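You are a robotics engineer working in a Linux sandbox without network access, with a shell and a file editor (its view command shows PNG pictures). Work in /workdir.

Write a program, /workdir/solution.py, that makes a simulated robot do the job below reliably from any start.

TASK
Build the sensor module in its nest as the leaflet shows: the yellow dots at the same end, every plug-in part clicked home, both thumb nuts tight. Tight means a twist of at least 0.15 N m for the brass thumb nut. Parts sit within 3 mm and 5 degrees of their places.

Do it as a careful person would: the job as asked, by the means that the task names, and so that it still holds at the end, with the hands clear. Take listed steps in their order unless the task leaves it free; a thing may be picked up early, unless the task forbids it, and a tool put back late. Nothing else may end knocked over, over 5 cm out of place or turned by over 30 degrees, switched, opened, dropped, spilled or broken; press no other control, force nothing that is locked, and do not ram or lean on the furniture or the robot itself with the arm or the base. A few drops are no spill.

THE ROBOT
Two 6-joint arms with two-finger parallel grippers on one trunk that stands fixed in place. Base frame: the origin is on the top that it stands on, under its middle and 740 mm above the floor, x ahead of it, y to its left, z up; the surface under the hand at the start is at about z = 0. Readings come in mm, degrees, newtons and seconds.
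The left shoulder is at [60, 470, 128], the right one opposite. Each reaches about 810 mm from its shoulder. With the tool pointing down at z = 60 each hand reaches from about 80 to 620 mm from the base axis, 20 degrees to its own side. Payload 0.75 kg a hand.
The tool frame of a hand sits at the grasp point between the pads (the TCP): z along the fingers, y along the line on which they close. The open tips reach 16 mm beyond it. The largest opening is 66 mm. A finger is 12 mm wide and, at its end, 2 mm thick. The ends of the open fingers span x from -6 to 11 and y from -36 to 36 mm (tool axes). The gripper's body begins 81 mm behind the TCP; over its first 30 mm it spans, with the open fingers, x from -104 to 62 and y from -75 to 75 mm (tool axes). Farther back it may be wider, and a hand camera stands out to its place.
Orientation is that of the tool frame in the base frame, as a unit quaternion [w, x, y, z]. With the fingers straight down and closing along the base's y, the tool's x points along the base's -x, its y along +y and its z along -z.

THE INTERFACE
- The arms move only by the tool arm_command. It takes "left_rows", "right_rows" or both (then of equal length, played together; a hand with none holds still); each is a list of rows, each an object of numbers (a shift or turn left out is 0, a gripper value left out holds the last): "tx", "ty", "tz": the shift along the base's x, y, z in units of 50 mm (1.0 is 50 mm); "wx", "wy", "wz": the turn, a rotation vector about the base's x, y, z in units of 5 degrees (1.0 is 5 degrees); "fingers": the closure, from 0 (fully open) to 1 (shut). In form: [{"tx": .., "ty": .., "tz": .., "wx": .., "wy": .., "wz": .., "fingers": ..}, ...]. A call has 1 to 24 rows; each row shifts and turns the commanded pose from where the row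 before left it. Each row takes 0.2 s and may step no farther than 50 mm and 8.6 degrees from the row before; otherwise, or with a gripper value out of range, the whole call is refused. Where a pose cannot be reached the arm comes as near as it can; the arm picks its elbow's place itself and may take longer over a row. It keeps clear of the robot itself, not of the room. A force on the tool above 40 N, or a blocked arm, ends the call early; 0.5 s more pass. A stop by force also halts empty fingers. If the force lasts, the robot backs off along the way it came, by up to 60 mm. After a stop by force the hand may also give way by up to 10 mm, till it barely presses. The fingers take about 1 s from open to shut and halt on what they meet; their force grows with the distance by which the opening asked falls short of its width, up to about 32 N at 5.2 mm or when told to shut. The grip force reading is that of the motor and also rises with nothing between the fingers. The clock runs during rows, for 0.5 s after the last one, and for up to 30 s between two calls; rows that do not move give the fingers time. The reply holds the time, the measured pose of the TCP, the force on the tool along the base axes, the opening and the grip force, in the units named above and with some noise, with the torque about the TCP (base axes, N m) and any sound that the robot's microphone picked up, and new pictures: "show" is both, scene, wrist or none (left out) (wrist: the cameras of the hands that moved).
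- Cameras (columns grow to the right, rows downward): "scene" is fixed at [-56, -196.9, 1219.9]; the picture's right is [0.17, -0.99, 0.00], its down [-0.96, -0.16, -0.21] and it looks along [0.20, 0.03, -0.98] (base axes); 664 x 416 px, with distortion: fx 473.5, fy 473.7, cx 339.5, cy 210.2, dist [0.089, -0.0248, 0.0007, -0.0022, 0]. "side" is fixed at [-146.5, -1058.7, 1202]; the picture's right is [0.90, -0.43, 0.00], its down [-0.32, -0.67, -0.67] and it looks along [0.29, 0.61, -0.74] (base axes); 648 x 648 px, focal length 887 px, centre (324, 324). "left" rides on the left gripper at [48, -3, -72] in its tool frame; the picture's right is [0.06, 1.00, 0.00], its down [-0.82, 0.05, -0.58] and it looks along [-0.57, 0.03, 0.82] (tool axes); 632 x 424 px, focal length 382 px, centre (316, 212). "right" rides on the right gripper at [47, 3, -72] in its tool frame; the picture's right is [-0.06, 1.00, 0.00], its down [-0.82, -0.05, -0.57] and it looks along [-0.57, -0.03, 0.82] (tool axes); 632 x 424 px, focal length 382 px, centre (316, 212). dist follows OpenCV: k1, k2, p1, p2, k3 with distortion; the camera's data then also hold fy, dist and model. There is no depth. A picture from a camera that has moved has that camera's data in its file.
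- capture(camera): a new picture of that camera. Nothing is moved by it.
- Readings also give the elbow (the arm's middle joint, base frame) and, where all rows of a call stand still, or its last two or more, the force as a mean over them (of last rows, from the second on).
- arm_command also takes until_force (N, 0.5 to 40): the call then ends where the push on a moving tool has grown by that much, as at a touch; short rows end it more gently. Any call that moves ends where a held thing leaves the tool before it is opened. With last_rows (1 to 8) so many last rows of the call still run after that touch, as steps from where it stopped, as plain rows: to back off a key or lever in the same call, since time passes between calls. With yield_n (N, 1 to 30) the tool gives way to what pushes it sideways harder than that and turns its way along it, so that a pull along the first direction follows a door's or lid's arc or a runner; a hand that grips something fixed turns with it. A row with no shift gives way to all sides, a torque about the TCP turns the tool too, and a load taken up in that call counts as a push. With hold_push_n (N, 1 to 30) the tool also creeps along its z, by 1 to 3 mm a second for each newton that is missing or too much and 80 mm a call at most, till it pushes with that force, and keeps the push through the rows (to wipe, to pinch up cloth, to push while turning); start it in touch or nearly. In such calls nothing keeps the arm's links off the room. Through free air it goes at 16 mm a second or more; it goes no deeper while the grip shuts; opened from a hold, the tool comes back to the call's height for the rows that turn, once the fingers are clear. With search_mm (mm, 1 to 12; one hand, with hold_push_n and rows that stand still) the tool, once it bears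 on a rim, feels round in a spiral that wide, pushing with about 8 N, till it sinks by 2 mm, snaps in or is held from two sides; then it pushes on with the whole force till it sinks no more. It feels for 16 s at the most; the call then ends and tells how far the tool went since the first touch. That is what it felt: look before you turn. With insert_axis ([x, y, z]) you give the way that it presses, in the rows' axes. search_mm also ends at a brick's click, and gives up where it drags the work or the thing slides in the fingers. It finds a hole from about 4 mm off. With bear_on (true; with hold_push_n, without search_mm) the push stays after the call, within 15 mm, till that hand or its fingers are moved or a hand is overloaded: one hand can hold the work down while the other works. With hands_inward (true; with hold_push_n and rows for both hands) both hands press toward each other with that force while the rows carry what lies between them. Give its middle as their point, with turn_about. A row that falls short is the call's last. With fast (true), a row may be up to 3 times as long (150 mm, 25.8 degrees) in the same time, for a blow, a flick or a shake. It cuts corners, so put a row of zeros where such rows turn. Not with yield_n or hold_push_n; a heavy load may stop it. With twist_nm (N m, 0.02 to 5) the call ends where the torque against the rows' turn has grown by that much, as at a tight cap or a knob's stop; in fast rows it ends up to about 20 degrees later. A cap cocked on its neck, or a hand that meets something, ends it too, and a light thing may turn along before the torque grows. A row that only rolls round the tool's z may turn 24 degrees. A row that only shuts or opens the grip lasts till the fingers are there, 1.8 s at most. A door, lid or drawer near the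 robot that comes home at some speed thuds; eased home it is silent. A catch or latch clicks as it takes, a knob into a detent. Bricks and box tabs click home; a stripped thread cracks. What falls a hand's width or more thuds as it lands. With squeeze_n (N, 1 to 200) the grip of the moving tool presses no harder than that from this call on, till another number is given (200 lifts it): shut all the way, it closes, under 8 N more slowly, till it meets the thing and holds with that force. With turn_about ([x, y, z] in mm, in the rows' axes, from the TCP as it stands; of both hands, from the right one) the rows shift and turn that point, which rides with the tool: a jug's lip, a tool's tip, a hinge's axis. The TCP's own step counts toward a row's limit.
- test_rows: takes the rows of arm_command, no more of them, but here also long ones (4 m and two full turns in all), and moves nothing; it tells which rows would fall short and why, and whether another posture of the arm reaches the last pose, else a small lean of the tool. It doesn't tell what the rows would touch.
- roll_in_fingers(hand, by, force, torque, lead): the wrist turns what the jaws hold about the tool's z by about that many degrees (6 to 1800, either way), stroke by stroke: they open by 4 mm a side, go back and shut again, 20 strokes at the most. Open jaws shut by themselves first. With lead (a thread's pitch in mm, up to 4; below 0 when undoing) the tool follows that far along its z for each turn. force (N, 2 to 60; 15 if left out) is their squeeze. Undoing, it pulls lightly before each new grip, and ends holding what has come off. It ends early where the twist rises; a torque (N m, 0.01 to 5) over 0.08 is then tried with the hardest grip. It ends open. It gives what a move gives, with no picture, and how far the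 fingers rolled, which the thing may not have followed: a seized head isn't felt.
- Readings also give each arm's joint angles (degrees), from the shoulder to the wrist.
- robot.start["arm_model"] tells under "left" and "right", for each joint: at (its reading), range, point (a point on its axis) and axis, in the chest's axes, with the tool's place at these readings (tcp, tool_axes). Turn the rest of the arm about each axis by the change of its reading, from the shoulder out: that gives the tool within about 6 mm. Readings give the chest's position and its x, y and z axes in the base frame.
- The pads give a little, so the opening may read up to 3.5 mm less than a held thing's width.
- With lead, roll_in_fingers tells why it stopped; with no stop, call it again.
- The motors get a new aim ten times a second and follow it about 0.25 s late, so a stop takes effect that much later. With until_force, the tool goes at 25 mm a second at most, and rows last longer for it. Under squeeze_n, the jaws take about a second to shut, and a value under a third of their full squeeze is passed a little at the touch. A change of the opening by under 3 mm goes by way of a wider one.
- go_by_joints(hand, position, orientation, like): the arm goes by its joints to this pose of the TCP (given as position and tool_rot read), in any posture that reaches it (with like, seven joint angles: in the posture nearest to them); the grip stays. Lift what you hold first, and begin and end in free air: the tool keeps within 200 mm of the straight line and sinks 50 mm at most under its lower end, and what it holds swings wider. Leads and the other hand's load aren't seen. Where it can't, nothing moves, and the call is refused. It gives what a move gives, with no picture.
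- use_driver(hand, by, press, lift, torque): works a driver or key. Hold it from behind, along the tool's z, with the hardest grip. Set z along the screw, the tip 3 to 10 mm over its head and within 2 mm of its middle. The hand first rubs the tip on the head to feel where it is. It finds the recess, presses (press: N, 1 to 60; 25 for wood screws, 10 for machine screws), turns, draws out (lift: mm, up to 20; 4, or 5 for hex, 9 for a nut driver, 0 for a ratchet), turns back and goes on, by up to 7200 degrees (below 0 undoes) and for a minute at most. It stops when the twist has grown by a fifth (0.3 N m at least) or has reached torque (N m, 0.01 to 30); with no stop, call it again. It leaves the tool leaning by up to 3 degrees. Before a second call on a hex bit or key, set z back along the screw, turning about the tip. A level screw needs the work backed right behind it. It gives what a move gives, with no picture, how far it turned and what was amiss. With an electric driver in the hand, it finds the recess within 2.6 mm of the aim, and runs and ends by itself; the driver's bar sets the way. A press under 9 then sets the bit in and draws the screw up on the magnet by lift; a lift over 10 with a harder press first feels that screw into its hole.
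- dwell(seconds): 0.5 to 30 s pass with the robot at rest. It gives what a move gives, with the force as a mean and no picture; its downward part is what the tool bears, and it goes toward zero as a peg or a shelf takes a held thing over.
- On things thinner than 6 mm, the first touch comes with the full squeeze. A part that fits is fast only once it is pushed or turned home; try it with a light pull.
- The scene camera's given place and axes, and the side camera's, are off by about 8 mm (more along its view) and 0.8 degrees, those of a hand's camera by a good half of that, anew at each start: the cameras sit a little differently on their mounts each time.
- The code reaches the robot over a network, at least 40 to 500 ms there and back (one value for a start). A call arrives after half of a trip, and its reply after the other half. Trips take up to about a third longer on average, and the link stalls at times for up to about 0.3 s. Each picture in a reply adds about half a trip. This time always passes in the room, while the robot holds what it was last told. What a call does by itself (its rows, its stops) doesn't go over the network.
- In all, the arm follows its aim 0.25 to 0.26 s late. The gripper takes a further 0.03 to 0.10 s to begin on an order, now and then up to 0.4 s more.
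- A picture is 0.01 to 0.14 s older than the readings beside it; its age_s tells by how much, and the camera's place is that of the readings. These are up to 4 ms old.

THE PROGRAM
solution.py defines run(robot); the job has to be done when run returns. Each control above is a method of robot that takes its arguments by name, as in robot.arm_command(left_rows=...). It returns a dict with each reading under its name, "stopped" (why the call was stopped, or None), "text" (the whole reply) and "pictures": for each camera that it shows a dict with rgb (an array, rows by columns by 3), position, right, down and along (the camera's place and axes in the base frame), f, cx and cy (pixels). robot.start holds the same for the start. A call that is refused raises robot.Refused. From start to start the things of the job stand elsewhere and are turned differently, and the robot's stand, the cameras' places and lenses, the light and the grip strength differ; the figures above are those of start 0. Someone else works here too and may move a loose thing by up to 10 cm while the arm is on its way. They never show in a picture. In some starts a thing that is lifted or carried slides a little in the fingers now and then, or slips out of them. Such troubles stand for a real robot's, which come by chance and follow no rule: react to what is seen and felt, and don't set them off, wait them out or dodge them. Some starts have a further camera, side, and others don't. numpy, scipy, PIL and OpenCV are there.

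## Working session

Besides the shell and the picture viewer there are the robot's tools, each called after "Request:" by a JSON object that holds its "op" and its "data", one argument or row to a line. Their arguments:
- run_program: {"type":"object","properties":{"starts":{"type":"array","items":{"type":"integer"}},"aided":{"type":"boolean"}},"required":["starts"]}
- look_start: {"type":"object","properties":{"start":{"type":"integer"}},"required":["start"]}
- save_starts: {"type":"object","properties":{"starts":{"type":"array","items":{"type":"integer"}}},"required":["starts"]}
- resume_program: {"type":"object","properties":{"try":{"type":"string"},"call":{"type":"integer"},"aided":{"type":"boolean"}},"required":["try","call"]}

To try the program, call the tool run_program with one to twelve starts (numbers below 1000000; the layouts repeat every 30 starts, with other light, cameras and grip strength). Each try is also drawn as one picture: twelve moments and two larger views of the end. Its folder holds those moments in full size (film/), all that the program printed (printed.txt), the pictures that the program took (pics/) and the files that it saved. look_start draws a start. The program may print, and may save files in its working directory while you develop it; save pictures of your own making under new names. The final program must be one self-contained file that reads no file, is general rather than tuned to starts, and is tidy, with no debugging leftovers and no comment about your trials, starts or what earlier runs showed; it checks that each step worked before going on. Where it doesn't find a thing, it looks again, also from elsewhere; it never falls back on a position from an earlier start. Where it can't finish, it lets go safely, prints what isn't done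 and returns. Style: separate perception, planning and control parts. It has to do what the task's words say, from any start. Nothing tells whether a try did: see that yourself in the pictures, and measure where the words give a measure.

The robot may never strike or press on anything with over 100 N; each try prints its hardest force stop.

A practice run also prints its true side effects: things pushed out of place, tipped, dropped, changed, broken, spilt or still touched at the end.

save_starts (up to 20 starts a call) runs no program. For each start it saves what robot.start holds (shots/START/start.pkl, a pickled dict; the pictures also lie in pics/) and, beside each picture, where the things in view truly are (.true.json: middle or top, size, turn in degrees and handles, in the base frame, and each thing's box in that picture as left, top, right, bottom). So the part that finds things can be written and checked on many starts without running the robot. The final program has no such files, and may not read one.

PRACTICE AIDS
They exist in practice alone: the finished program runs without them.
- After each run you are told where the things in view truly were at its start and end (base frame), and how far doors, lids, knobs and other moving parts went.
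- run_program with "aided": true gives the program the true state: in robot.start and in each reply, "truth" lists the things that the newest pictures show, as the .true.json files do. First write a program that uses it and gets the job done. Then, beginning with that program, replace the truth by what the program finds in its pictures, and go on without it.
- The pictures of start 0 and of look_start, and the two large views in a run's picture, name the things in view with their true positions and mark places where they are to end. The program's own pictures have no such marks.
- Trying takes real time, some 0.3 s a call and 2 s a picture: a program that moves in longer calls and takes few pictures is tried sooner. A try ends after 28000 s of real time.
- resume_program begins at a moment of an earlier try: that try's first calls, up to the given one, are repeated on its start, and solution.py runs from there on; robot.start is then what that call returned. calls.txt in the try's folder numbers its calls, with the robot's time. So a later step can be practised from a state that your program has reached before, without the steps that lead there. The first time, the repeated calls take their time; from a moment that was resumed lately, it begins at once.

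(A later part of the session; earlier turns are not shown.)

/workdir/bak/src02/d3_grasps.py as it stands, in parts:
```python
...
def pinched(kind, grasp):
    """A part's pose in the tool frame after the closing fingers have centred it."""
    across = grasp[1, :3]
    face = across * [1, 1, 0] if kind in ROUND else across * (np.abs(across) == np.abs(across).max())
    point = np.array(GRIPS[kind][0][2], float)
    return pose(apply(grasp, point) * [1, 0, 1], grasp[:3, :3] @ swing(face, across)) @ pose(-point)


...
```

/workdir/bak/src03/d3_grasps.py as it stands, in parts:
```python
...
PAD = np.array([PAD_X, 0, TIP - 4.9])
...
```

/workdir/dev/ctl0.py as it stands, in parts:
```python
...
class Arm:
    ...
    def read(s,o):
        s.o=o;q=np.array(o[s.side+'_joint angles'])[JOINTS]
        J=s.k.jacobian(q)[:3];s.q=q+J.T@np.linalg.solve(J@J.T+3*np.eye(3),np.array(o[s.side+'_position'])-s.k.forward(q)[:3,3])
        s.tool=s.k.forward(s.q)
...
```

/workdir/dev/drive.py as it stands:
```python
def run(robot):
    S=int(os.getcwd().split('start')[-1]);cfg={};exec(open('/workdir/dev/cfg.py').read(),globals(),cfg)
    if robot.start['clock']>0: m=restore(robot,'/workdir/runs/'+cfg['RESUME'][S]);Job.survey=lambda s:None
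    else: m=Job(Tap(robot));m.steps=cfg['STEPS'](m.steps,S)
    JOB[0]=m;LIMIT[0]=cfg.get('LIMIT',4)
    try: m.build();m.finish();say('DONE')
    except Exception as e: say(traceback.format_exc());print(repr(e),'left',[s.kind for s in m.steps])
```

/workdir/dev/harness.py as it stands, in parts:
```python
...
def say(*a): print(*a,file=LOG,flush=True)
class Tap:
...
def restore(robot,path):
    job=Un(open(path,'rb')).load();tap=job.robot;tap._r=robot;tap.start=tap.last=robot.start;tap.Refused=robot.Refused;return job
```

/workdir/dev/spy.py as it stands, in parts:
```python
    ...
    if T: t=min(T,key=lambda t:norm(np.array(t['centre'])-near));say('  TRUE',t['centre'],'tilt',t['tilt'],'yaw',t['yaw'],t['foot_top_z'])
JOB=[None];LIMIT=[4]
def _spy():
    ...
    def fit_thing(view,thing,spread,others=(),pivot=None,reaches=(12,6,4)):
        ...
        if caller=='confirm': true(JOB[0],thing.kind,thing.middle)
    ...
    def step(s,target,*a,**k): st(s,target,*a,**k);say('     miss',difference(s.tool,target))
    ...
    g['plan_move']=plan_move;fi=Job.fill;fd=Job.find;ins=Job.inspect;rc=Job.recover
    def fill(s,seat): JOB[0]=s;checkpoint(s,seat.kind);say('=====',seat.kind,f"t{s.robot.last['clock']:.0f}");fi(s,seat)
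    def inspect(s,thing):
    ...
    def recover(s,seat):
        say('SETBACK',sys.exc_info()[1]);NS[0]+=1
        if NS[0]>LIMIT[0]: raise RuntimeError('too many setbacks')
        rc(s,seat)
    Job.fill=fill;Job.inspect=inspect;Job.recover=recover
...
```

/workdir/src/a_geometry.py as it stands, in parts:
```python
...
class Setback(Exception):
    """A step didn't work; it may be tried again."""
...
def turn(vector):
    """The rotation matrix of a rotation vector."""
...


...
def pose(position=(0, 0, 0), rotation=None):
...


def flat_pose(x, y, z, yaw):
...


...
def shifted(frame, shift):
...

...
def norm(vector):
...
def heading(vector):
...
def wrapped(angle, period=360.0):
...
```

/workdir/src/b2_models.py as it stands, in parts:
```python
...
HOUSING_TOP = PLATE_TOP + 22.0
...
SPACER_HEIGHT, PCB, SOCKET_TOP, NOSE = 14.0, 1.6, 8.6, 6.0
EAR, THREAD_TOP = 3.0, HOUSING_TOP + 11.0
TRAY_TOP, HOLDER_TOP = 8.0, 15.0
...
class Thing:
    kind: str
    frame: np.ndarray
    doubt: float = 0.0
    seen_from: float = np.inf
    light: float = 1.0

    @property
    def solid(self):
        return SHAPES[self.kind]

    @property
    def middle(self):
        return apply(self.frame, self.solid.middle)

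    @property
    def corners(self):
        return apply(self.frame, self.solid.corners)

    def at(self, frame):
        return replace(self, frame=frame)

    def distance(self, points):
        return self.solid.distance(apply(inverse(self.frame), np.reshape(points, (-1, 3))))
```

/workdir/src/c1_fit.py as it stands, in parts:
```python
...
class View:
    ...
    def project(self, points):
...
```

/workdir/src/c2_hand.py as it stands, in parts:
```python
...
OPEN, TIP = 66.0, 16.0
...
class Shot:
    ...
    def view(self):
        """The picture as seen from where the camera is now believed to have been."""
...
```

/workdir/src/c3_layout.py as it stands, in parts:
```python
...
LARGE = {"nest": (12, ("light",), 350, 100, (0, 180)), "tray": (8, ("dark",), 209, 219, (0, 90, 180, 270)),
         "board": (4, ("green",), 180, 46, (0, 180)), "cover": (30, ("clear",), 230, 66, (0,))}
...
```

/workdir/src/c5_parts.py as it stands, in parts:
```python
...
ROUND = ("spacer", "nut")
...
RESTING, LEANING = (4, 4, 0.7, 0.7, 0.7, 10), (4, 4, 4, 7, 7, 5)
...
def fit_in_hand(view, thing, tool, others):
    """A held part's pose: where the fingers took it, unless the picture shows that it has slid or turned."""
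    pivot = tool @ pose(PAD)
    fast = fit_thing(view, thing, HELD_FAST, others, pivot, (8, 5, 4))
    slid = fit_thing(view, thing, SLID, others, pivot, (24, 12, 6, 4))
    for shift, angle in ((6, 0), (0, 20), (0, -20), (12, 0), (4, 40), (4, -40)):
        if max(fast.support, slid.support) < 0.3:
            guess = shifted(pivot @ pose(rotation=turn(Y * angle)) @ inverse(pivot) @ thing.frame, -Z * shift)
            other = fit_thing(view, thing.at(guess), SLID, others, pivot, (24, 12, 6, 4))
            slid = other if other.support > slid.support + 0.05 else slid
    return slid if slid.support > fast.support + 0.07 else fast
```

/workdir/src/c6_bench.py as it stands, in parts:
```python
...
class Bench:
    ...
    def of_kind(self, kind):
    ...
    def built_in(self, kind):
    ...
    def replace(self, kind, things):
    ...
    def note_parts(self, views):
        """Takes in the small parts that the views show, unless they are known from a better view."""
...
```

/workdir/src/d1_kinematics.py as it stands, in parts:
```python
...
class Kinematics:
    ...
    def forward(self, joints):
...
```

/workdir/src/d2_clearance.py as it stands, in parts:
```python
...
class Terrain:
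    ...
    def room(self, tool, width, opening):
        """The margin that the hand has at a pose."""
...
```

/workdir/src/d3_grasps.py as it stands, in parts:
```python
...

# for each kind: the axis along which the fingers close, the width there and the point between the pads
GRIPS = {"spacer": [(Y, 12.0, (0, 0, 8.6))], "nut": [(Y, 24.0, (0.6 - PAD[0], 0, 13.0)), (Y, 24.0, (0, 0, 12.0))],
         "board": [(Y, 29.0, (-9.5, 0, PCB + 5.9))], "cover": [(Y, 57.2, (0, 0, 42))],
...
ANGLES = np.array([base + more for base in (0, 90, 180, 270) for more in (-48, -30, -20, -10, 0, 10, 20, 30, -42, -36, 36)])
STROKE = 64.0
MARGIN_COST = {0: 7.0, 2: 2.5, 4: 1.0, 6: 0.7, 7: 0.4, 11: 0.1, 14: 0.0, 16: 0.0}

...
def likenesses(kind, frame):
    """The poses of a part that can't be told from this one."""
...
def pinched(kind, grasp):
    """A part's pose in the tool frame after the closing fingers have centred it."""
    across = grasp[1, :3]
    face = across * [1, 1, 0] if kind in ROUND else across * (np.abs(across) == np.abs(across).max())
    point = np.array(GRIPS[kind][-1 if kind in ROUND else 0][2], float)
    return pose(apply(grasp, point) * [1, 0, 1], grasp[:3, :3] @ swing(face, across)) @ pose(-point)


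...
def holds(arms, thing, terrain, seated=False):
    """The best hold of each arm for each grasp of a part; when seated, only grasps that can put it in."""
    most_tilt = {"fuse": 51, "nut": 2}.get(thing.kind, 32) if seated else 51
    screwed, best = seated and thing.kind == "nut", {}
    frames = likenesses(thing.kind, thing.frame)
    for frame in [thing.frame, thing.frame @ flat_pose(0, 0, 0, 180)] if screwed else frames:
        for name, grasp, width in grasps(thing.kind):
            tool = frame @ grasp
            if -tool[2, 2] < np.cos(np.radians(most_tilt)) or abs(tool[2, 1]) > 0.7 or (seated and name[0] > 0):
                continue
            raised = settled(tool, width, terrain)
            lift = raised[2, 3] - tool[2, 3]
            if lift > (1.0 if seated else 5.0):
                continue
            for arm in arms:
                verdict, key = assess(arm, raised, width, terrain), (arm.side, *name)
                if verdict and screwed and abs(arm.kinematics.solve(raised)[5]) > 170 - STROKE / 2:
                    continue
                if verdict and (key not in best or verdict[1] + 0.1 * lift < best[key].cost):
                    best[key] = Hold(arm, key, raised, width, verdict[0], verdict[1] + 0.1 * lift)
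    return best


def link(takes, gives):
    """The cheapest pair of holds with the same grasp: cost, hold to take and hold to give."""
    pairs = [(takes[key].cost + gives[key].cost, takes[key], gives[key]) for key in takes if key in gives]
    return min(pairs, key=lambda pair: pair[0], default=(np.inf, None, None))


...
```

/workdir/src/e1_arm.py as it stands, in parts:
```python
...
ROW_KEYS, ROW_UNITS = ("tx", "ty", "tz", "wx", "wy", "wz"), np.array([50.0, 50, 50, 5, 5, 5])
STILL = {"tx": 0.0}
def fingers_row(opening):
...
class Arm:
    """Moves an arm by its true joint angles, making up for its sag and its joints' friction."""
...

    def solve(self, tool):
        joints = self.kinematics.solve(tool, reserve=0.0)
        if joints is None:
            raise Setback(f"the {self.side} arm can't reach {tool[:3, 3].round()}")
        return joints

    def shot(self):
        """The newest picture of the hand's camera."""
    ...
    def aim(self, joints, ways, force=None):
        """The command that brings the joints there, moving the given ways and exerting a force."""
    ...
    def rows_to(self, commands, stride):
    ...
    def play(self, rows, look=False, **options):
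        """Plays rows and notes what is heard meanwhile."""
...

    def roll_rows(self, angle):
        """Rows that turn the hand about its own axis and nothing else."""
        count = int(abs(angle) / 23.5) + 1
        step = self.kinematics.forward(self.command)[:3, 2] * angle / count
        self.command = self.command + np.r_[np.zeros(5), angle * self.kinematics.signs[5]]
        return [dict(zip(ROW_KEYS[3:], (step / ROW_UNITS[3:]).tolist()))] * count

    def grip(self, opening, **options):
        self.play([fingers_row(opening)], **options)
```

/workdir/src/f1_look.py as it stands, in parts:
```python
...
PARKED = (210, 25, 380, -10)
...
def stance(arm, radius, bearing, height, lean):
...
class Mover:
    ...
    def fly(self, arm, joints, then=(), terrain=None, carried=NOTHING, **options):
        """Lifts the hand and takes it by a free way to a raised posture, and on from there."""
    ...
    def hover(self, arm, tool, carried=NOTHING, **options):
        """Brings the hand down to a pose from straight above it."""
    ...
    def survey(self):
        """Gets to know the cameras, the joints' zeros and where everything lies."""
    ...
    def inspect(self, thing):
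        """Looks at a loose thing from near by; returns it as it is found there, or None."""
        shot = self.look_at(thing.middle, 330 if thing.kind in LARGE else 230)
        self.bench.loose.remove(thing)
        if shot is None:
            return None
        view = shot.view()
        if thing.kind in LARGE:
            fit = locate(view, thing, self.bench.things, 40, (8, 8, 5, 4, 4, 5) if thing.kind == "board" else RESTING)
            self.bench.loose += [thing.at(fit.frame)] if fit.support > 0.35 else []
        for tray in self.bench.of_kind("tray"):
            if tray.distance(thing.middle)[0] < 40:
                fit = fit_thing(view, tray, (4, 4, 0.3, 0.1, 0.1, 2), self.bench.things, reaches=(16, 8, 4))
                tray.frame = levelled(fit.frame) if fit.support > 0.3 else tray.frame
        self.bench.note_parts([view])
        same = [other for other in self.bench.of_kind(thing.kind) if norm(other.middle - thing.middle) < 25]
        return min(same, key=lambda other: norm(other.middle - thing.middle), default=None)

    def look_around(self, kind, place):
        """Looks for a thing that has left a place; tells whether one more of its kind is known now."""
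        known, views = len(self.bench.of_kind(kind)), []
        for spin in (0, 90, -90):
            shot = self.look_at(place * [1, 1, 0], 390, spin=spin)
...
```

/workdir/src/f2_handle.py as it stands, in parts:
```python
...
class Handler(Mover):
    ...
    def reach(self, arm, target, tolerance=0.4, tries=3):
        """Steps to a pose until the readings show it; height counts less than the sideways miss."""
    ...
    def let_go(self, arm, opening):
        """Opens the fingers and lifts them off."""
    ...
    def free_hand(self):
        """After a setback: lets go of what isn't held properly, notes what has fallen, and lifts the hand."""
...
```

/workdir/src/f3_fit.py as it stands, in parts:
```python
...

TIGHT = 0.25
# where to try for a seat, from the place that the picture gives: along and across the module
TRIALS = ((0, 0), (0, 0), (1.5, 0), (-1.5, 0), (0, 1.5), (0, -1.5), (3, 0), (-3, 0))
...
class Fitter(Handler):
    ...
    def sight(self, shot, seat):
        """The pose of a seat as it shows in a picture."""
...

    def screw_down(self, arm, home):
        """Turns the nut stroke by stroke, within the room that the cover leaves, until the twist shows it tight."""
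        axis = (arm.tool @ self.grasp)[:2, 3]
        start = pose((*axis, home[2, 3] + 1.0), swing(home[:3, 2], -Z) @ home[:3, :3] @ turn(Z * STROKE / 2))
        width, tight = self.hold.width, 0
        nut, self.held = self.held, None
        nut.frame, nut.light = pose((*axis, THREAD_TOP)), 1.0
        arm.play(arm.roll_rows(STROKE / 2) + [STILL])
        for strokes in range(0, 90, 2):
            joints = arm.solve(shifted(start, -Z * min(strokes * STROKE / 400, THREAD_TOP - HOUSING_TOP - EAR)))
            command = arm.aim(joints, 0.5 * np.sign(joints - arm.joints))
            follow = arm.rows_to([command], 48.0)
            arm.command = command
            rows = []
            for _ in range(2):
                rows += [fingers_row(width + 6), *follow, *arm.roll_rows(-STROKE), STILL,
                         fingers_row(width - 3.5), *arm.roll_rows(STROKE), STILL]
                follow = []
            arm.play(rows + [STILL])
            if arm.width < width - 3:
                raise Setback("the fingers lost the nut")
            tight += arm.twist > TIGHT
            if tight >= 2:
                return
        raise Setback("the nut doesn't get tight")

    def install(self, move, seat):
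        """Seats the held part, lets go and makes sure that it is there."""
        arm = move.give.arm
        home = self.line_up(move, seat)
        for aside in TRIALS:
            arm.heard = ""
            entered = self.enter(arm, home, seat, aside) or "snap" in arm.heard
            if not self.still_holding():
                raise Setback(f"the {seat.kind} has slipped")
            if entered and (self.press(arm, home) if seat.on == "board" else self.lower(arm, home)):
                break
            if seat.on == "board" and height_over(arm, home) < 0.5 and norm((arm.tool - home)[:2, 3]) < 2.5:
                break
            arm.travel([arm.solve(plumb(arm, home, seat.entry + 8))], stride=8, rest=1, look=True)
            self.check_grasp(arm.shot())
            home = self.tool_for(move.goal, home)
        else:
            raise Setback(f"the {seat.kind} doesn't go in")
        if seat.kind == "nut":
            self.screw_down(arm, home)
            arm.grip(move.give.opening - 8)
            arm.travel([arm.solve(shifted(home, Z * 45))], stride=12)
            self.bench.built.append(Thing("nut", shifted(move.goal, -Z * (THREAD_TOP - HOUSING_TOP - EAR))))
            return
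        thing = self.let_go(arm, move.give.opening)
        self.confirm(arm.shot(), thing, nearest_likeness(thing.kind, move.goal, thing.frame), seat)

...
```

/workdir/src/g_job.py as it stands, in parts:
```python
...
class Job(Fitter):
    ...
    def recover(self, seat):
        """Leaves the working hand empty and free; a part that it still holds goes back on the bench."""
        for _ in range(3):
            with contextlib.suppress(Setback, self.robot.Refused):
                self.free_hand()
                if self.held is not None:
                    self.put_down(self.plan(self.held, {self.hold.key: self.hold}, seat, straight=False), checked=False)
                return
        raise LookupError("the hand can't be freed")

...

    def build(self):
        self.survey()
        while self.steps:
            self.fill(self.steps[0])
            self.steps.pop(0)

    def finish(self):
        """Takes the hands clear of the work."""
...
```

```bash
cd /workdir; cp -r src bak/src04; python3 - <<'P'
def sub(f,a,b):
    s=open(f).read(); assert a in s,(f,a); open(f,'w').write(s.replace(a,b))
import re
sub('src/b2_models.py',"EAR, THREAD_TOP = 3.0, HOUSING_TOP + 11.0","EAR, THREAD_TOP, NUT_SEAT = 3.0, HOUSING_TOP + 11.0, HOUSING_TOP + 5.0")
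# arm
s=open('src/e1_arm.py').read()
a=s.index('    @property\n    def twist'); b=s.index('    def solve(self, tool):')
s=s[:a]+s[b:]
a=s.index('    def roll_rows'); b=s.index('    def grip(')
s=s[:a]+'''    def roll_rows(self, angle, stride=23.5):
        """Rows that turn the hand about its own axis and nothing else."""
        count = int(abs(angle) / stride) + 1
        axis = self.kinematics.forward(self.reading if self.command is None else self.command)[:3, 2]
        if self.command is not None:
            self.command = self.command + np.r_[np.zeros(5), angle * self.kinematics.signs[5]]
        return [dict(zip(ROW_KEYS[3:], (axis * angle / count / ROW_UNITS[3:]).tolist()))] * count

    def rewind_rows(self, tool, angle):
        """Rows that centre the hand on a pose anew and roll it to an angle from there."""
        joints = self.solve(tool)
        command = self.aim(joints, 0.5 * np.sign(joints - self.joints))
        roll, command[5] = (command[5] - self.command[5]) * self.kinematics.signs[5], self.command[5]
        rows, self.command = self.rows_to([command], 48.0), command
        return rows + self.roll_rows(roll + angle)

    def wring(self, angle, torque):
        """Turns the hand slowly about its own axis; tells whether the torque against it grew by so much."""
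        try:
            self.play(self.roll_rows(angle, 6.0), twist_nm=torque)
        except Setback:
            if "torque grew" not in self.reply["text"]:
                raise
            return True
        return False

'''+s[b:]
open('src/e1_arm.py','w').write(s)
# grasps
sub('src/d3_grasps.py','"nut": [(Y, 24.0, (0.6 - PAD[0], 0, 13.0)), (Y, 24.0, (0, 0, 12.0))]','"nut": [(Y, NUT_WIDTH, (0, 0, 12.0))]')
sub('src/d3_grasps.py','# for each kind: the axis along','NUT_WIDTH = 24.0\n# for each kind: the axis along')
sub('src/d3_grasps.py','STROKE = 64.0\n','')
sub('src/d3_grasps.py','GRIPS[kind][-1 if kind in ROUND else 0][2]','GRIPS[kind][0][2]')
sub('src/d3_grasps.py','''{"fuse": 51, "nut": 2}.get(thing.kind, 32) if seated else 51
    screwed, best = seated and thing.kind == "nut", {}
    frames = likenesses(thing.kind, thing.frame)
    for frame in [thing.frame, thing.frame @ flat_pose(0, 0, 0, 180)] if screwed else frames:
''','''32 if seated and thing.kind != "fuse" else 51
    best = {}
    for frame in likenesses(thing.kind, thing.frame):
''')
sub('src/d3_grasps.py','''                if verdict and screwed and abs(arm.kinematics.solve(raised)[5]) > 170 - STROKE / 2:
                    continue
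''','')
sub('src/d3_grasps.py','''def link(takes, gives):''','''def screwing_pose(arms, nut, outward):
    """An arm and the upright pose of its tool from which it can turn a seated nut both ways."""
    options = []
    for arm, yaw in itertools.product(arms, (0, 180)):
        tool = pose(nut * [1, 1, 0] + Z * (NUT_SEAT + 24.5), turn(Z * (heading(outward) + yaw)) @ turn(X * 180))
        joints = arm.kinematics.solve(tool)
        if joints is not None and abs(joints[5]) < 135:
            options.append((yaw / 180 + 2 * max(1 - arm.kinematics.room(joints) / 12, 0) + 0.5 * arms.index(arm), arm, tool))
    if not options:
        raise Setback("no hand can turn the nut")
    return min(options, key=lambda option: option[0])[1:]


def link(takes, gives):''')
# fitter
s=open('src/f3_fit.py').read()
s=s.replace("TIGHT = 0.25\n","TIGHT = 0.18\nLONG_STROKE, SHORT_STROKE, STROKES_TO_SEAT = 64.0, 40.0, 36\n")
a=s.index('    def screw_down'); b=s.index('    def install')
s=s[:a]+s[b:]
a=s.index('        if seat.kind == "nut":\n            self.screw_down'); b=s.index('        thing = self.let_go(arm, move.give.opening)\n        self.confirm')
s=s[:a]+s[b:]
s=s.replace('''if seat.kind == "nut" and norm(astray[3:5]) > 5 or norm(astray[3:]) > 20 or astray[2] < -4 \\
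                or self''','''if norm(astray[3:]) > 20 or astray[2] < -4 \\
                or self''')
s+='''
    def tighten(self, seat):
        """Runs a nut down its stud in light strokes, then turns it with a full grip until its twist stops the hand."""
        module = self.bench.built_in(seat.on).frame
        place = (module @ seat.frame)[:3, 3]
        arms = sorted(self.arms, key=lambda arm: arm is not self.active)
        arm, tool = screwing_pose(arms, place, place - module[:3, 3])
        wide, light, full = fingers_row(NUT_WIDTH + 6), fingers_row(NUT_WIDTH - 3.5), fingers_row(0)
        self.hover(arm, shifted(tool, Z * 45), opening=NUT_WIDTH + 10, rest=1, look=True)
        tool = shifted(tool, (self.sight(arm.shot(), seat)[:3, 3] - place) * [1, 1, 0])
        self.reach(arm, shifted(tool, Z * 20), 0.8, 2)
        self.reach(arm, tool, 0.7, 2)
        for _ in range(STROKES_TO_SEAT // 2):
            arm.play([row for _ in range(2) for row in (
                wide, *arm.rewind_rows(tool, -LONG_STROKE / 2), STILL, light, *arm.roll_rows(LONG_STROKE), STILL)])
            if arm.width < NUT_WIDTH - 3.2:
                raise Setback("the fingers lost the nut")
        for _ in range(20):
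            arm.play([wide, *arm.rewind_rows(tool @ pose(-2.5 * X), -SHORT_STROKE / 2), STILL, STILL, full])
            if arm.wring(SHORT_STROKE, TIGHT):
                break
        arm.play([wide, *arm.roll_rows(-SHORT_STROKE / 2), STILL, STILL, full])
        if not arm.wring(SHORT_STROKE / 2, TIGHT):
            raise Setback("the nut doesn't get tight")
        self.free_hand()
        self.bench.built[-1].frame[2, 3] = NUT_SEAT
'''
open('src/f3_fit.py','w').write(s)
sub('src/g_job.py','''    def build(self):
        self.survey()
        while self.steps:
            self.fill(self.steps[0])
''','''    def fasten(self, seat):
        """Tightens a nut that is on its stud, trying again after setbacks."""
        for _ in range(3):
            try:
                return self.tighten(seat)
            except (Setback, self.robot.Refused) as setback:
                print(f"nut: {setback}")
                self.recover(seat)
        raise LookupError("the nut can't be tightened")

    def build(self):
        self.survey()
        while self.steps:
            self.fill(self.steps[0])
            if self.steps[0].kind == "nut":
                self.fasten(self.steps[0])
''')
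sub('src/c5_parts.py','''    return slid if slid.support > fast.support + 0.07 else fast''','''    apart = np.linalg.norm(view.project(thing.at(slid.frame).corners) - view.project(thing.at(fast.frame).corners), axis=1)
    return slid if slid.support > fast.support + (0.07 if apart.mean() > 3.5 else 0.2) else fast''')
P
grep -n "def tool_down" -A8 src/a_geometry.py
cat > dev/exp_nut.py <<'E'
_wr=Arm.wring;_n=[0]
def _yaw(arm):
    arm.play([STILL],look=True);o=arm.reply
    say('   nut', [(t['centre'], t['yaw']) for t in o['truth'] if 'nut' in t['name'] and t['centre'][2] > 30], 'roll', o[arm.side + '_joint angles'][6], 'M', o[arm.side + '_moment'], 'grip', o[arm.side+'_grip_force'])
def wring(arm,angle,torque):
    say('   M0',arm.reply[arm.side + '_moment']);r=_wr(arm,angle,torque);say('   M1',arm.reply[arm.side + '_moment'],r);_yaw(arm)
    if r and angle<30:
        for tw in (0.21,0.24,0.27,0.30,0.34,0.38):
            arm.play([fingers_row(30),*arm.roll_rows(-14),STILL,STILL,fingers_row(0)])
            q=_wr(arm,17,tw);say('   TW',tw,q);_yaw(arm)
    return r
Arm.wring=wring
E
cat > dev/cfg.py <<'E'
RESUME={4:'021_start4/ck_48.pkl'}
STEPS=lambda s,S:s[13:15]
LIMIT=1
E
./mk.sh dev/harness.py dev/spy.py dev/exp_nut.py dev/drive.py
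```

```text
98:def tool_down(yaw=0.0, pitch=0.0, roll=0.0):
99-    """A tool orientation: pointing down, then tipped ahead (pitch) and aside (roll), then turned."""
100-    return turn(Z * yaw) @ turn(Y * -pitch) @ turn(X * roll) @ np.diag([-1.0, 1.0, -1.0])
```

Request:
{"op": "run_program", "data": {
  "starts": [4,9,13],
  "aided": true
}}

```text
start 4: the program ran to its end; ended at 472 s after 148 calls; force stops 0; side effects: none; picture: runs/023_start4/film.png
truly, at the start (base frame, mm): circuit board middle [44.0, -223.0, 7.0], turned 26.0 degrees; clear cover middle [473.0, -395.0, 28.0], turned 0.0 degrees; spacer middle [334.0, -41.0, 7.0], turned -155.0 degrees; spacer middle [292.0, 520.0, 7.0], turned 117.0 degrees; spacer middle [182.0, -21.0, 7.0], turned -134.0 degrees; spacer middle [110.0, 50.0, 7.0], turned 40.0 degrees; terminal plug middle [131.0, 330.0, 12.0], turned 131.0 degrees; blade fuse middle [355.0, 390.0, 13.0], turned 108.0 degrees; blade fuse middle [394.0, 132.0, 5.0], turned 42.0 degrees; relay middle [515.0, 471.0, 16.0], turned 93.0 degrees; red sensor card middle [240.0, 255.0, 25.0], turned -90.0 degrees; blue sensor card middle [300.0, 405.0, 25.0], turned -90.0 degrees; yellow sensor card middle [240.0, 355.0, 25.0], turned -90.0 degrees; terminal plug middle [161.0, 237.0, 12.0], turned -7.0 degrees; brass thumb nut middle [409.0, 363.0, 16.0], turned 61.0 degrees; brass thumb nut middle [331.0, 326.0, 16.0], turned -68.0 degrees
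truly, at the end (base frame, mm): circuit board middle [44.0, -223.0, 7.0], turned 26.0 degrees; clear cover middle [271.0, -1.0, 56.0], turned -91.0 degrees; spacer middle [334.0, -41.0, 7.0], turned -155.0 degrees; spacer middle [292.0, 520.0, 7.0], turned 117.0 degrees; spacer middle [182.0, -21.0, 7.0], turned -134.0 degrees; spacer middle [110.0, 50.0, 7.0], turned 40.0 degrees; terminal plug middle [131.0, 330.0, 12.0], turned 131.0 degrees; blade fuse middle [355.0, 390.0, 13.0], turned 94.0 degrees; blade fuse middle [394.0, 132.0, 5.0], turned 42.0 degrees; relay middle [515.0, 471.0, 16.0], turned 93.0 degrees; red sensor card middle [240.0, 255.0, 25.0], turned -90.0 degrees; blue sensor card middle [300.0, 405.0, 25.0], turned -90.0 degrees; yellow sensor card middle [240.0, 355.0, 25.0], turned -90.0 degrees; terminal plug middle [161.0, 237.0, 12.0], turned -7.0 degrees; brass thumb nut middle [271.0, 131.0, 41.0], turned 14.0 degrees; brass thumb nut middle [331.0, 326.0, 16.0], turned -68.0 degrees
nut: the nut doesn't get tight

start 9: the program ran to its end; ended at 309 s after 113 calls; force stops 0; side effects: none; picture: runs/023_start9/film.png
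truly, at the start (base frame, mm): circuit board middle [108.0, -274.0, 5.0], turned -111.0 degrees; clear cover middle [380.0, -162.0, 28.0], turned 88.0 degrees; spacer middle [248.0, 477.0, 7.0], turned -2.0 degrees; spacer middle [440.0, 287.0, 7.0], turned -132.0 degrees; spacer middle [439.0, -28.0, 7.0], turned 42.0 degrees; spacer middle [369.0, 76.0, 7.0], turned 153.0 degrees; terminal plug middle [292.0, 360.0, 21.0], turned -88.0 degrees; blade fuse middle [524.0, 368.0, 5.0], turned 164.0 degrees; blade fuse middle [139.0, 125.0, 5.0], turned -116.0 degrees; relay middle [396.0, 420.0, 24.0], turned 56.0 degrees; red sensor card middle [236.0, 258.0, 25.0], turned -88.0 degrees; blue sensor card middle [290.0, 410.0, 25.0], turned -88.0 degrees; yellow sensor card middle [232.0, 358.0, 25.0], turned -88.0 degrees; terminal plug middle [409.0, 196.0, 12.0], turned 63.0 degrees; brass thumb nut middle [502.0, 313.0, 8.0], turned -148.0 degrees; brass thumb nut middle [415.0, 156.0, 8.0], turned 87.0 degrees
truly, at the end (base frame, mm): circuit board middle [108.0, -274.0, 5.0], turned -111.0 degrees; clear cover middle [269.0, -1.0, 56.0], turned -90.0 degrees; spacer middle [248.0, 477.0, 7.0], turned -2.0 degrees; spacer middle [440.0, 287.0, 7.0], turned -132.0 degrees; spacer middle [439.0, -28.0, 7.0], turned 42.0 degrees; spacer middle [369.0, 76.0, 7.0], turned 153.0 degrees; terminal plug middle [292.0, 360.0, 21.0], turned -88.0 degrees; blade fuse middle [524.0, 368.0, 5.0], turned 164.0 degrees; blade fuse middle [139.0, 125.0, 5.0], turned -116.0 degrees; relay middle [396.0, 420.0, 24.0], turned 56.0 degrees; red sensor card middle [236.0, 258.0, 25.0], turned -88.0 degrees; blue sensor card middle [290.0, 410.0, 25.0], turned -88.0 degrees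; yellow sensor card middle [232.0, 358.0, 25.0], turned -88.0 degrees; terminal plug middle [409.0, 196.0, 12.0], turned 63.0 degrees; brass thumb nut middle [502.0, 313.0, 8.0], turned -148.0 degrees; brass thumb nut middle [271.0, 131.0, 41.0], turned 68.0 degrees

start 13: the program ran to its end; ended at 456 s after 128 calls; force stops 0; side effects: slim nut0 is still touched; picture: runs/023_start13/film.png
truly, at the start (base frame, mm): circuit board middle [95.0, -150.0, 5.0], turned 11.0 degrees; clear cover middle [465.0, -288.0, 28.0], turned -68.0 degrees; spacer middle [347.0, 602.0, 7.0], turned 74.0 degrees; spacer middle [577.0, 403.0, 7.0], turned 95.0 degrees; spacer middle [374.0, 195.0, 7.0], turned -116.0 degrees; spacer middle [178.0, 551.0, 7.0], turned -77.0 degrees; terminal plug middle [261.0, 597.0, 12.0], turned -152.0 degrees; blade fuse middle [549.0, 480.0, 5.0], turned 143.0 degrees; blade fuse middle [384.0, 114.0, 5.0], turned -40.0 degrees; relay middle [371.0, 396.0, 24.0], turned -125.0 degrees; red sensor card middle [235.0, 346.0, 25.0], turned -91.0 degrees; blue sensor card middle [298.0, 495.0, 25.0], turned -91.0 degrees; yellow sensor card middle [237.0, 446.0, 25.0], turned -91.0 degrees; terminal plug middle [363.0, 440.0, 20.0], turned 59.0 degrees; brass thumb nut middle [440.0, 586.0, 8.0], turned -36.0 degrees; brass thumb nut middle [535.0, 420.0, 8.0], turned -94.0 degrees
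truly, at the end (base frame, mm): circuit board middle [95.0, -150.0, 5.0], turned 11.0 degrees; clear cover middle [270.0, 98.0, 56.0], turned -91.0 degrees; spacer middle [347.0, 602.0, 7.0], turned 74.0 degrees; spacer middle [577.0, 403.0, 7.0], turned 95.0 degrees; spacer middle [178.0, 551.0, 7.0], turned -77.0 degrees; terminal plug middle [261.0, 597.0, 12.0], turned -152.0 degrees; blade fuse middle [549.0, 480.0, 5.0], turned 143.0 degrees; blade fuse middle [384.0, 114.0, 5.0], turned -40.0 degrees; relay middle [371.0, 396.0, 24.0], turned -125.0 degrees; red sensor card middle [235.0, 346.0, 25.0], turned -91.0 degrees; blue sensor card middle [298.0, 495.0, 25.0], turned -91.0 degrees; yellow sensor card middle [237.0, 446.0, 25.0], turned -91.0 degrees; terminal plug middle [363.0, 440.0, 20.0], turned 59.0 degrees; brass thumb nut middle [270.0, 231.0, 41.0], turned 64.0 degrees; brass thumb nut middle [535.0, 420.0, 8.0], turned -94.0 degrees; module base middle [263.0, 99.0, 28.0], turned -90.0 degrees
nut: the nut doesn't get tight
nut: the nut doesn't get tight
RuntimeError('too many setbacks') left ['nut']
```

```bash
cd /workdir; for s in 4 9 13; do echo == $s; grep -E "^   (nut|M0|M1|TW)|SETBACK|twist_nm" runs/023_start$s/log.txt | sed -e 's/stopped in row/STOP/; s/(left hand.*//; s/(right hand.*//; s/arm_co//; s/{.twist_nm.://' | awk '{printf "%s%s", $0, (/^   nut|SETBACK/?"\n":" |")}' | tr -s ' ' | cut -c1-230 | head -24; done
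```

```text
== 4
 M0 [0.09, -0.12, -0.1] |#88 t286.5 l r7 0.18} [270.7 132.3 57.8] w 22.5 F [-2. 4. 2.] | M1 [0.3, 0.23, 0.27] False | nut [([271.0, 133.0, 41.0], 29.0)] roll -55.8 M [-0.07, 0.07, 0.23] grip 25.0
 M0 [-0.07, -0.18, -0.12] |#91 t291.2 l r7 0.18} [271.3 131.7 58. ] w 22.5 F [-2. 4. -0.] STOP 4 | M1 [-0.15, -0.16, -0.2] True | nut [([271.0, 132.0, 41.0], 26.0)] roll -26.8 M [-0.26, -0.29, -0.17] grip 25.7
 M0 [-0.15, -0.32, -0.02] |#94 t296.2 l r4 0.18} [271.3 131.7 58.1] w 22.5 F [ 1. -3. -0.] | M1 [-0.01, -0.09, 0.07] False | nut [([271.0, 132.0, 41.0], 26.0)] roll -25.5 M [0.18, -0.03, 0.07] grip 25.1
SETBACK the nut doesn't get tight
 M0 [-0.37, -0.35, -0.04] |#121 t429.0 l r7 0.18} [270.7 129.6 58.9] w 22.7 F [-4. 3. -2.] STOP 6 | M1 [-0.2, -0.19, -0.12] True | nut [([271.0, 131.0, 41.0], 15.0)] roll -42.0 M [-0.31, -0.23, -0.12] grip 25.0
 M0 [0.13, 0.28, 0.02] |#124 t434.4 l r4 0.18} [270.8 129.6 58.8] w 22.5 F [-4. 4. 0.] STOP 4 | M1 [-0.28, -0.34, -0.02] True | nut [([271.0, 131.0, 41.0], 15.0)] roll -39.7 M [-0.27, -0.34, -0.03] grip 25.4
#127 t439.6 l r3 0.21} [270.9 129.6 59. ] w 22.7 F [-3. 4. -0.] STOP 3 | TW 0.21 True | nut [([271.0, 131.0, 41.0], 15.0)] roll -41.0 M [-0.28, -0.36, 0.01] grip 24.8
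#130 t443.9 l r3 0.24} [270.9 129.4 59.1] w 22.7 F [-2. 3. -1.] | TW 0.24 False | nut [([271.0, 131.0, 41.0], 14.0)] roll -42.9 M [-0.19, -0.22, 0.23] grip 25.2
#133 t448.7 l r3 0.27} [270.9 129.6 59.2] w 22.9 F [-2. 2. -1.] | TW 0.27 False | nut [([271.0, 131.0, 41.0], 14.0)] roll -46.0 M [-0.26, -0.01, 0.24] grip 24.9
#136 t453.1 l r3 0.3} [270.5 129.3 59.4] w 23.0 F [-3. 4. -1.] | TW 0.3 False | nut [([271.0, 131.0, 41.0], 14.0)] roll -49.6 M [-0.27, -0.25, 0.15] grip 24.9
#139 t457.9 l r3 0.34} [270.5 129.1 59.5] w 23.0 F [-2. 2. 0.] | TW 0.34 False | nut [([271.0, 131.0, 41.0], 14.0)] roll -52.2 M [-0.24, -0.08, 0.23] grip 25.7
#142 t462.7 l r3 0.38} [270.4 129.1 59.4] w 22.9 F [-0. -3. 3.] | TW 0.38 False | nut [([271.0, 131.0, 41.0], 14.0)] roll -55.7 M [0.09, 0.23, 0.17] grip 24.5
== 9
 M0 [-0.37, -0.17, 0.04] |#86 t267.8 l r7 0.18} [273. 138.3 57.7] w 22.8 F [ 3. -6. 4.] STOP 3 | M1 [0.3, 0.13, -0.2] True | nut [([269.0, 131.0, 41.0], 78.0)] roll -9.3 M [0.33, 0.18, -0.17] grip 32.9
 M0 [-0.27, 0.09, 0.0] |#89 t272.6 l r4 0.18} [273. 138.4 57.7] w 22.3 F [ 4. -7. 4.] STOP 4 | M1 [0.31, 0.26, -0.12] True | nut [([269.0, 131.0, 41.0], 73.0)] roll -1.4 M [0.27, 0.32, -0.09] grip 32.6
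#92 t277.3 l r3 0.21} [273.3 138.9 57.7] w 22.3 F [-1. -1. 0.] | TW 0.21 False | nut [([270.0, 131.0, 41.0], 72.0)] roll -3.0 M [0.04, 0.03, 0.21] grip 32.3
#95 t281.4 l r3 0.24} [273.6 139.7 57.7] w 22.3 F [-3. 4. 1.] | TW 0.24 False | nut [([270.0, 131.0, 41.0], 71.0)] roll -6.1 M [-0.1, -0.25, 0.26] grip 33.1
#98 t286.0 l r3 0.27} [274. 140.1 57.8] w 22.4 F [-4. 8. 0.] | TW 0.27 False | nut [([271.0, 131.0, 41.0], 70.0)] roll -9.1 M [-0.19, -0.36, 0.26] grip 33.0
#101 t290.7 l r3 0.3} [274. 140. 58.] w 22.4 F [-2. 5. 0.] | TW 0.3 False | nut [([271.0, 131.0, 41.0], 69.0)] roll -12.1 M [-0.2, -0.27, 0.3] grip 32.5
#104 t295.4 l r3 0.34} [273.9 140.9 58.2] w 22.4 F [-4. 8. 0.] | TW 0.34 False | nut [([271.0, 131.0, 41.0], 69.0)] roll -15.4 M [-0.24, -0.09, 0.13] grip 32.4
#107 t300.0 l r3 0.38} [274.1 140.9 58.6] w 22.4 F [-1. 5. 3.] | TW 0.38 False | nut [([271.0, 131.0, 41.0], 68.0)] roll -18.4 M [-0.12, -0.15, 0.14] grip 33.0
== 13
 M0 [0.1, -0.11, -0.02] |#86 t278.6 l r7 0.18} [269.1 230.5 56.8] w 22.7 F [-2. 2. 0.] | M1 [0.24, 0.15, -0.02] False | nut [([269.0, 231.0, 41.0], 120.0)] roll -58.4 M [0.09, 0.03, 0.0] grip 27.1
 M0 [0.23, -0.05, -0.07] |#89 t285.0 l r7 0.18} [269.5 230.4 56.7] w 22.3 F [-7. 8. 0.] | M1 [-0.27, -0.15, 0.26] False | nut [([270.0, 231.0, 41.0], 87.0)] roll -57.5 M [-0.32, -0.14, 0.19] grip 27.4
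 M0 [0.03, -0.16, -0.08] |#92 t290.9 l r7 0.18} [270.3 229.4 56.8] w 22.5 F [-1. 1. 0.] STOP 4 | M1 [0.12, -0.02, -0.16] True | nut [([270.0, 231.0, 41.0], 82.0)] roll -33.5 M [0.05, -0.06, -0.15] grip 27.6
 M0 [0.34, 0.33, 0.0] |#95 t295.8 l r4 0.18} [269.8 229.3 56.8] w 22.5 F [ 2. -2. 1.] | M1 [0.17, 0.27, 0.25] False | nut [([270.0, 231.0, 41.0], 82.0)] roll -31.9 M [0.11, 0.21, 0.22] grip 27.1
SETBACK the nut doesn't get tight
 M0 [-0.32, -0.3, -0.1] |#124 t449.9 l r7 0.18} [270.2 230. 57.1] w 22.7 F [-1. 2. -1.] STOP 3 | M1 [0.06, -0.01, -0.15] True | nut [([270.0, 231.0, 41.0], 64.0)] roll -22.0 M [0.04, -0.12, -0.13] grip 27.2
 M0 [0.09, -0.17, -0.14] |#127 t454.8 l r4 0.18} [270.5 231.2 57. ] w 22.3 F [ 2. -1. 2.] | M1 [0.05, 0.16, 0.27] False | nut [([270.0, 231.0, 41.0], 64.0)] roll -20.4 M [0.21, 0.29, 0.29] grip 26.9
SETBACK the nut doesn't get tight
```

```bash
cd /workdir
python3 - <<'P'
def sub(f,a,b):
    s=open(f).read(); assert a in s,(f,a); open(f,'w').write(s.replace(a,b))
sub('src/f3_fit.py',"TIGHT = 0.18","TIGHT = 0.15")
sub('src/f3_fit.py','''        for _ in range(20):
            arm.play([wide, *arm.rewind_rows(tool @ pose(-2.5 * X), -SHORT_STROKE / 2), STILL, STILL, full])
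            if arm.wring(SHORT_STROKE, TIGHT):
                break
        arm.play([wide, *arm.roll_rows(-SHORT_STROKE / 2), STILL, STILL, full])
        if not arm.wring(SHORT_STROKE / 2, TIGHT):
            raise Setback("the nut doesn't get tight")
''','''        for _ in range(20):
            arm.play([wide, *arm.rewind_rows(tool @ pose(-2.5 * X), -SHORT_STROKE / 2), STILL, STILL, full])
            if arm.wring(SHORT_STROKE, TIGHT):
                break
        else:
            raise Setback("the nut doesn't get tight")
        for _ in range(3):
            back = wrapped(heading(arm.tool[:3, 0]) - heading(tool[:3, 0])) - SHORT_STROKE / 2
            arm.play([wide, *arm.roll_rows(back), STILL, STILL, full, *arm.roll_rows(SHORT_STROKE, 12.0), STILL])
''')
sub('src/f1_look.py','''        self.bench.note_parts([view])
        same = [other for other in self.bench.of_kind(thing.kind) if norm(other.middle - thing.middle) < 25]
        return min(same, key=lambda other: norm(other.middle - thing.middle), default=None)
''','''        self.bench.note_parts([view])
        same = [other for other in self.bench.of_kind(thing.kind) if norm(other.middle - thing.middle) < 25]
        if not same and thing.kind not in LARGE and not any(other.distance(thing.middle)[0] < 3 for other in self.bench.loose):
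            fit = fit_thing(view, thing, LEANING, self.bench.things)
            same = [thing.at(fit.frame)] if fit.support > 0.45 else []
            self.bench.loose += same
        return min(same, key=lambda other: norm(other.middle - thing.middle), default=None)
''')
sub('src/g_job.py','''        self.free_hand()
        self.fly(self.active, stance(self.active, *PARKED))
''','''        with contextlib.suppress(Setback, self.robot.Refused):
            self.free_hand()
            self.fly(self.active, stance(self.active, *PARKED), opening=OPEN)
''')
s=open('dev/spy.py').read()
s=s.replace("""say('SETBACK',sys.exc_info()[1]);NS[0]+=1
        if NS[0]>LIMIT[0]: raise RuntimeError('too many setbacks')
        rc(s,seat)""","""say('SETBACK',sys.exc_info()[1]);NS[0]+=1;NS[1]+=1
        rc(s,seat)
        if NS[0]>LIMIT[0]: raise RuntimeError('too many setbacks')
        if NS[1]>=3: raise LookupError('skip')""").replace("NS=[0]","NS=[0,0]")
s=s.replace("""say('=====',seat.kind,f"t{s.robot.last['clock']:.0f}");fi(s,seat)""","""say('=====',seat.kind,f"t{s.robot.last['clock']:.0f} cpu{time.process_time():.0f} real{time.time()-T0:.0f} rss{resource.getrusage(0).ru_maxrss>>10}");NS[1]=0;fi(s,seat)""").replace("JOB=[None]","import resource\nT0=time.time();JOB=[None]")
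open('dev/spy.py','w').write(s)
open('dev/drive.py','w').write('''def run(robot):
    S=int(os.getcwd().split('start')[-1]);cfg={};exec(open('/workdir/dev/cfg.py').read(),globals(),cfg)
    if robot.start['clock']>0: m=restore(robot,'/workdir/runs/'+cfg['RESUME'][S]);m.steps=cfg.get('RSTEPS',lambda s,S:s)(m.steps,S);sv=lambda s:None
    else: m=Job(Tap(robot));m.steps=cfg['STEPS'](m.steps,S);sv=Job.survey
    JOB[0]=m;LIMIT[0]=cfg.get('LIMIT',4);Job.survey=lambda s:None
    try:
        sv(m)
        while m.steps:
            try: m.build()
            except LookupError as e:
                say('SKIP',m.steps[0].kind,e);print('SKIP',m.steps[0].kind,e)
                if m.steps.pop(0).kind in('board','cover'): break
        m.finish();say('DONE',f'real{time.time()-T0:.0f}')
    except Exception as e: say(traceback.format_exc());print(repr(e),'left',[s.kind for s in m.steps])
''')
P
cat > dev/cfg.py <<'E'
RESUME={}
STEPS=lambda s,S:s
LIMIT=9
E
./mk.sh dev/harness.py dev/spy.py dev/drive.py; cp -r src bak/src05; free -m
```

```text
               total        used        free      shared  buff/cache   available
Mem:            3984         300        3769          13          76        3684
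Swap:              0           0           0
```

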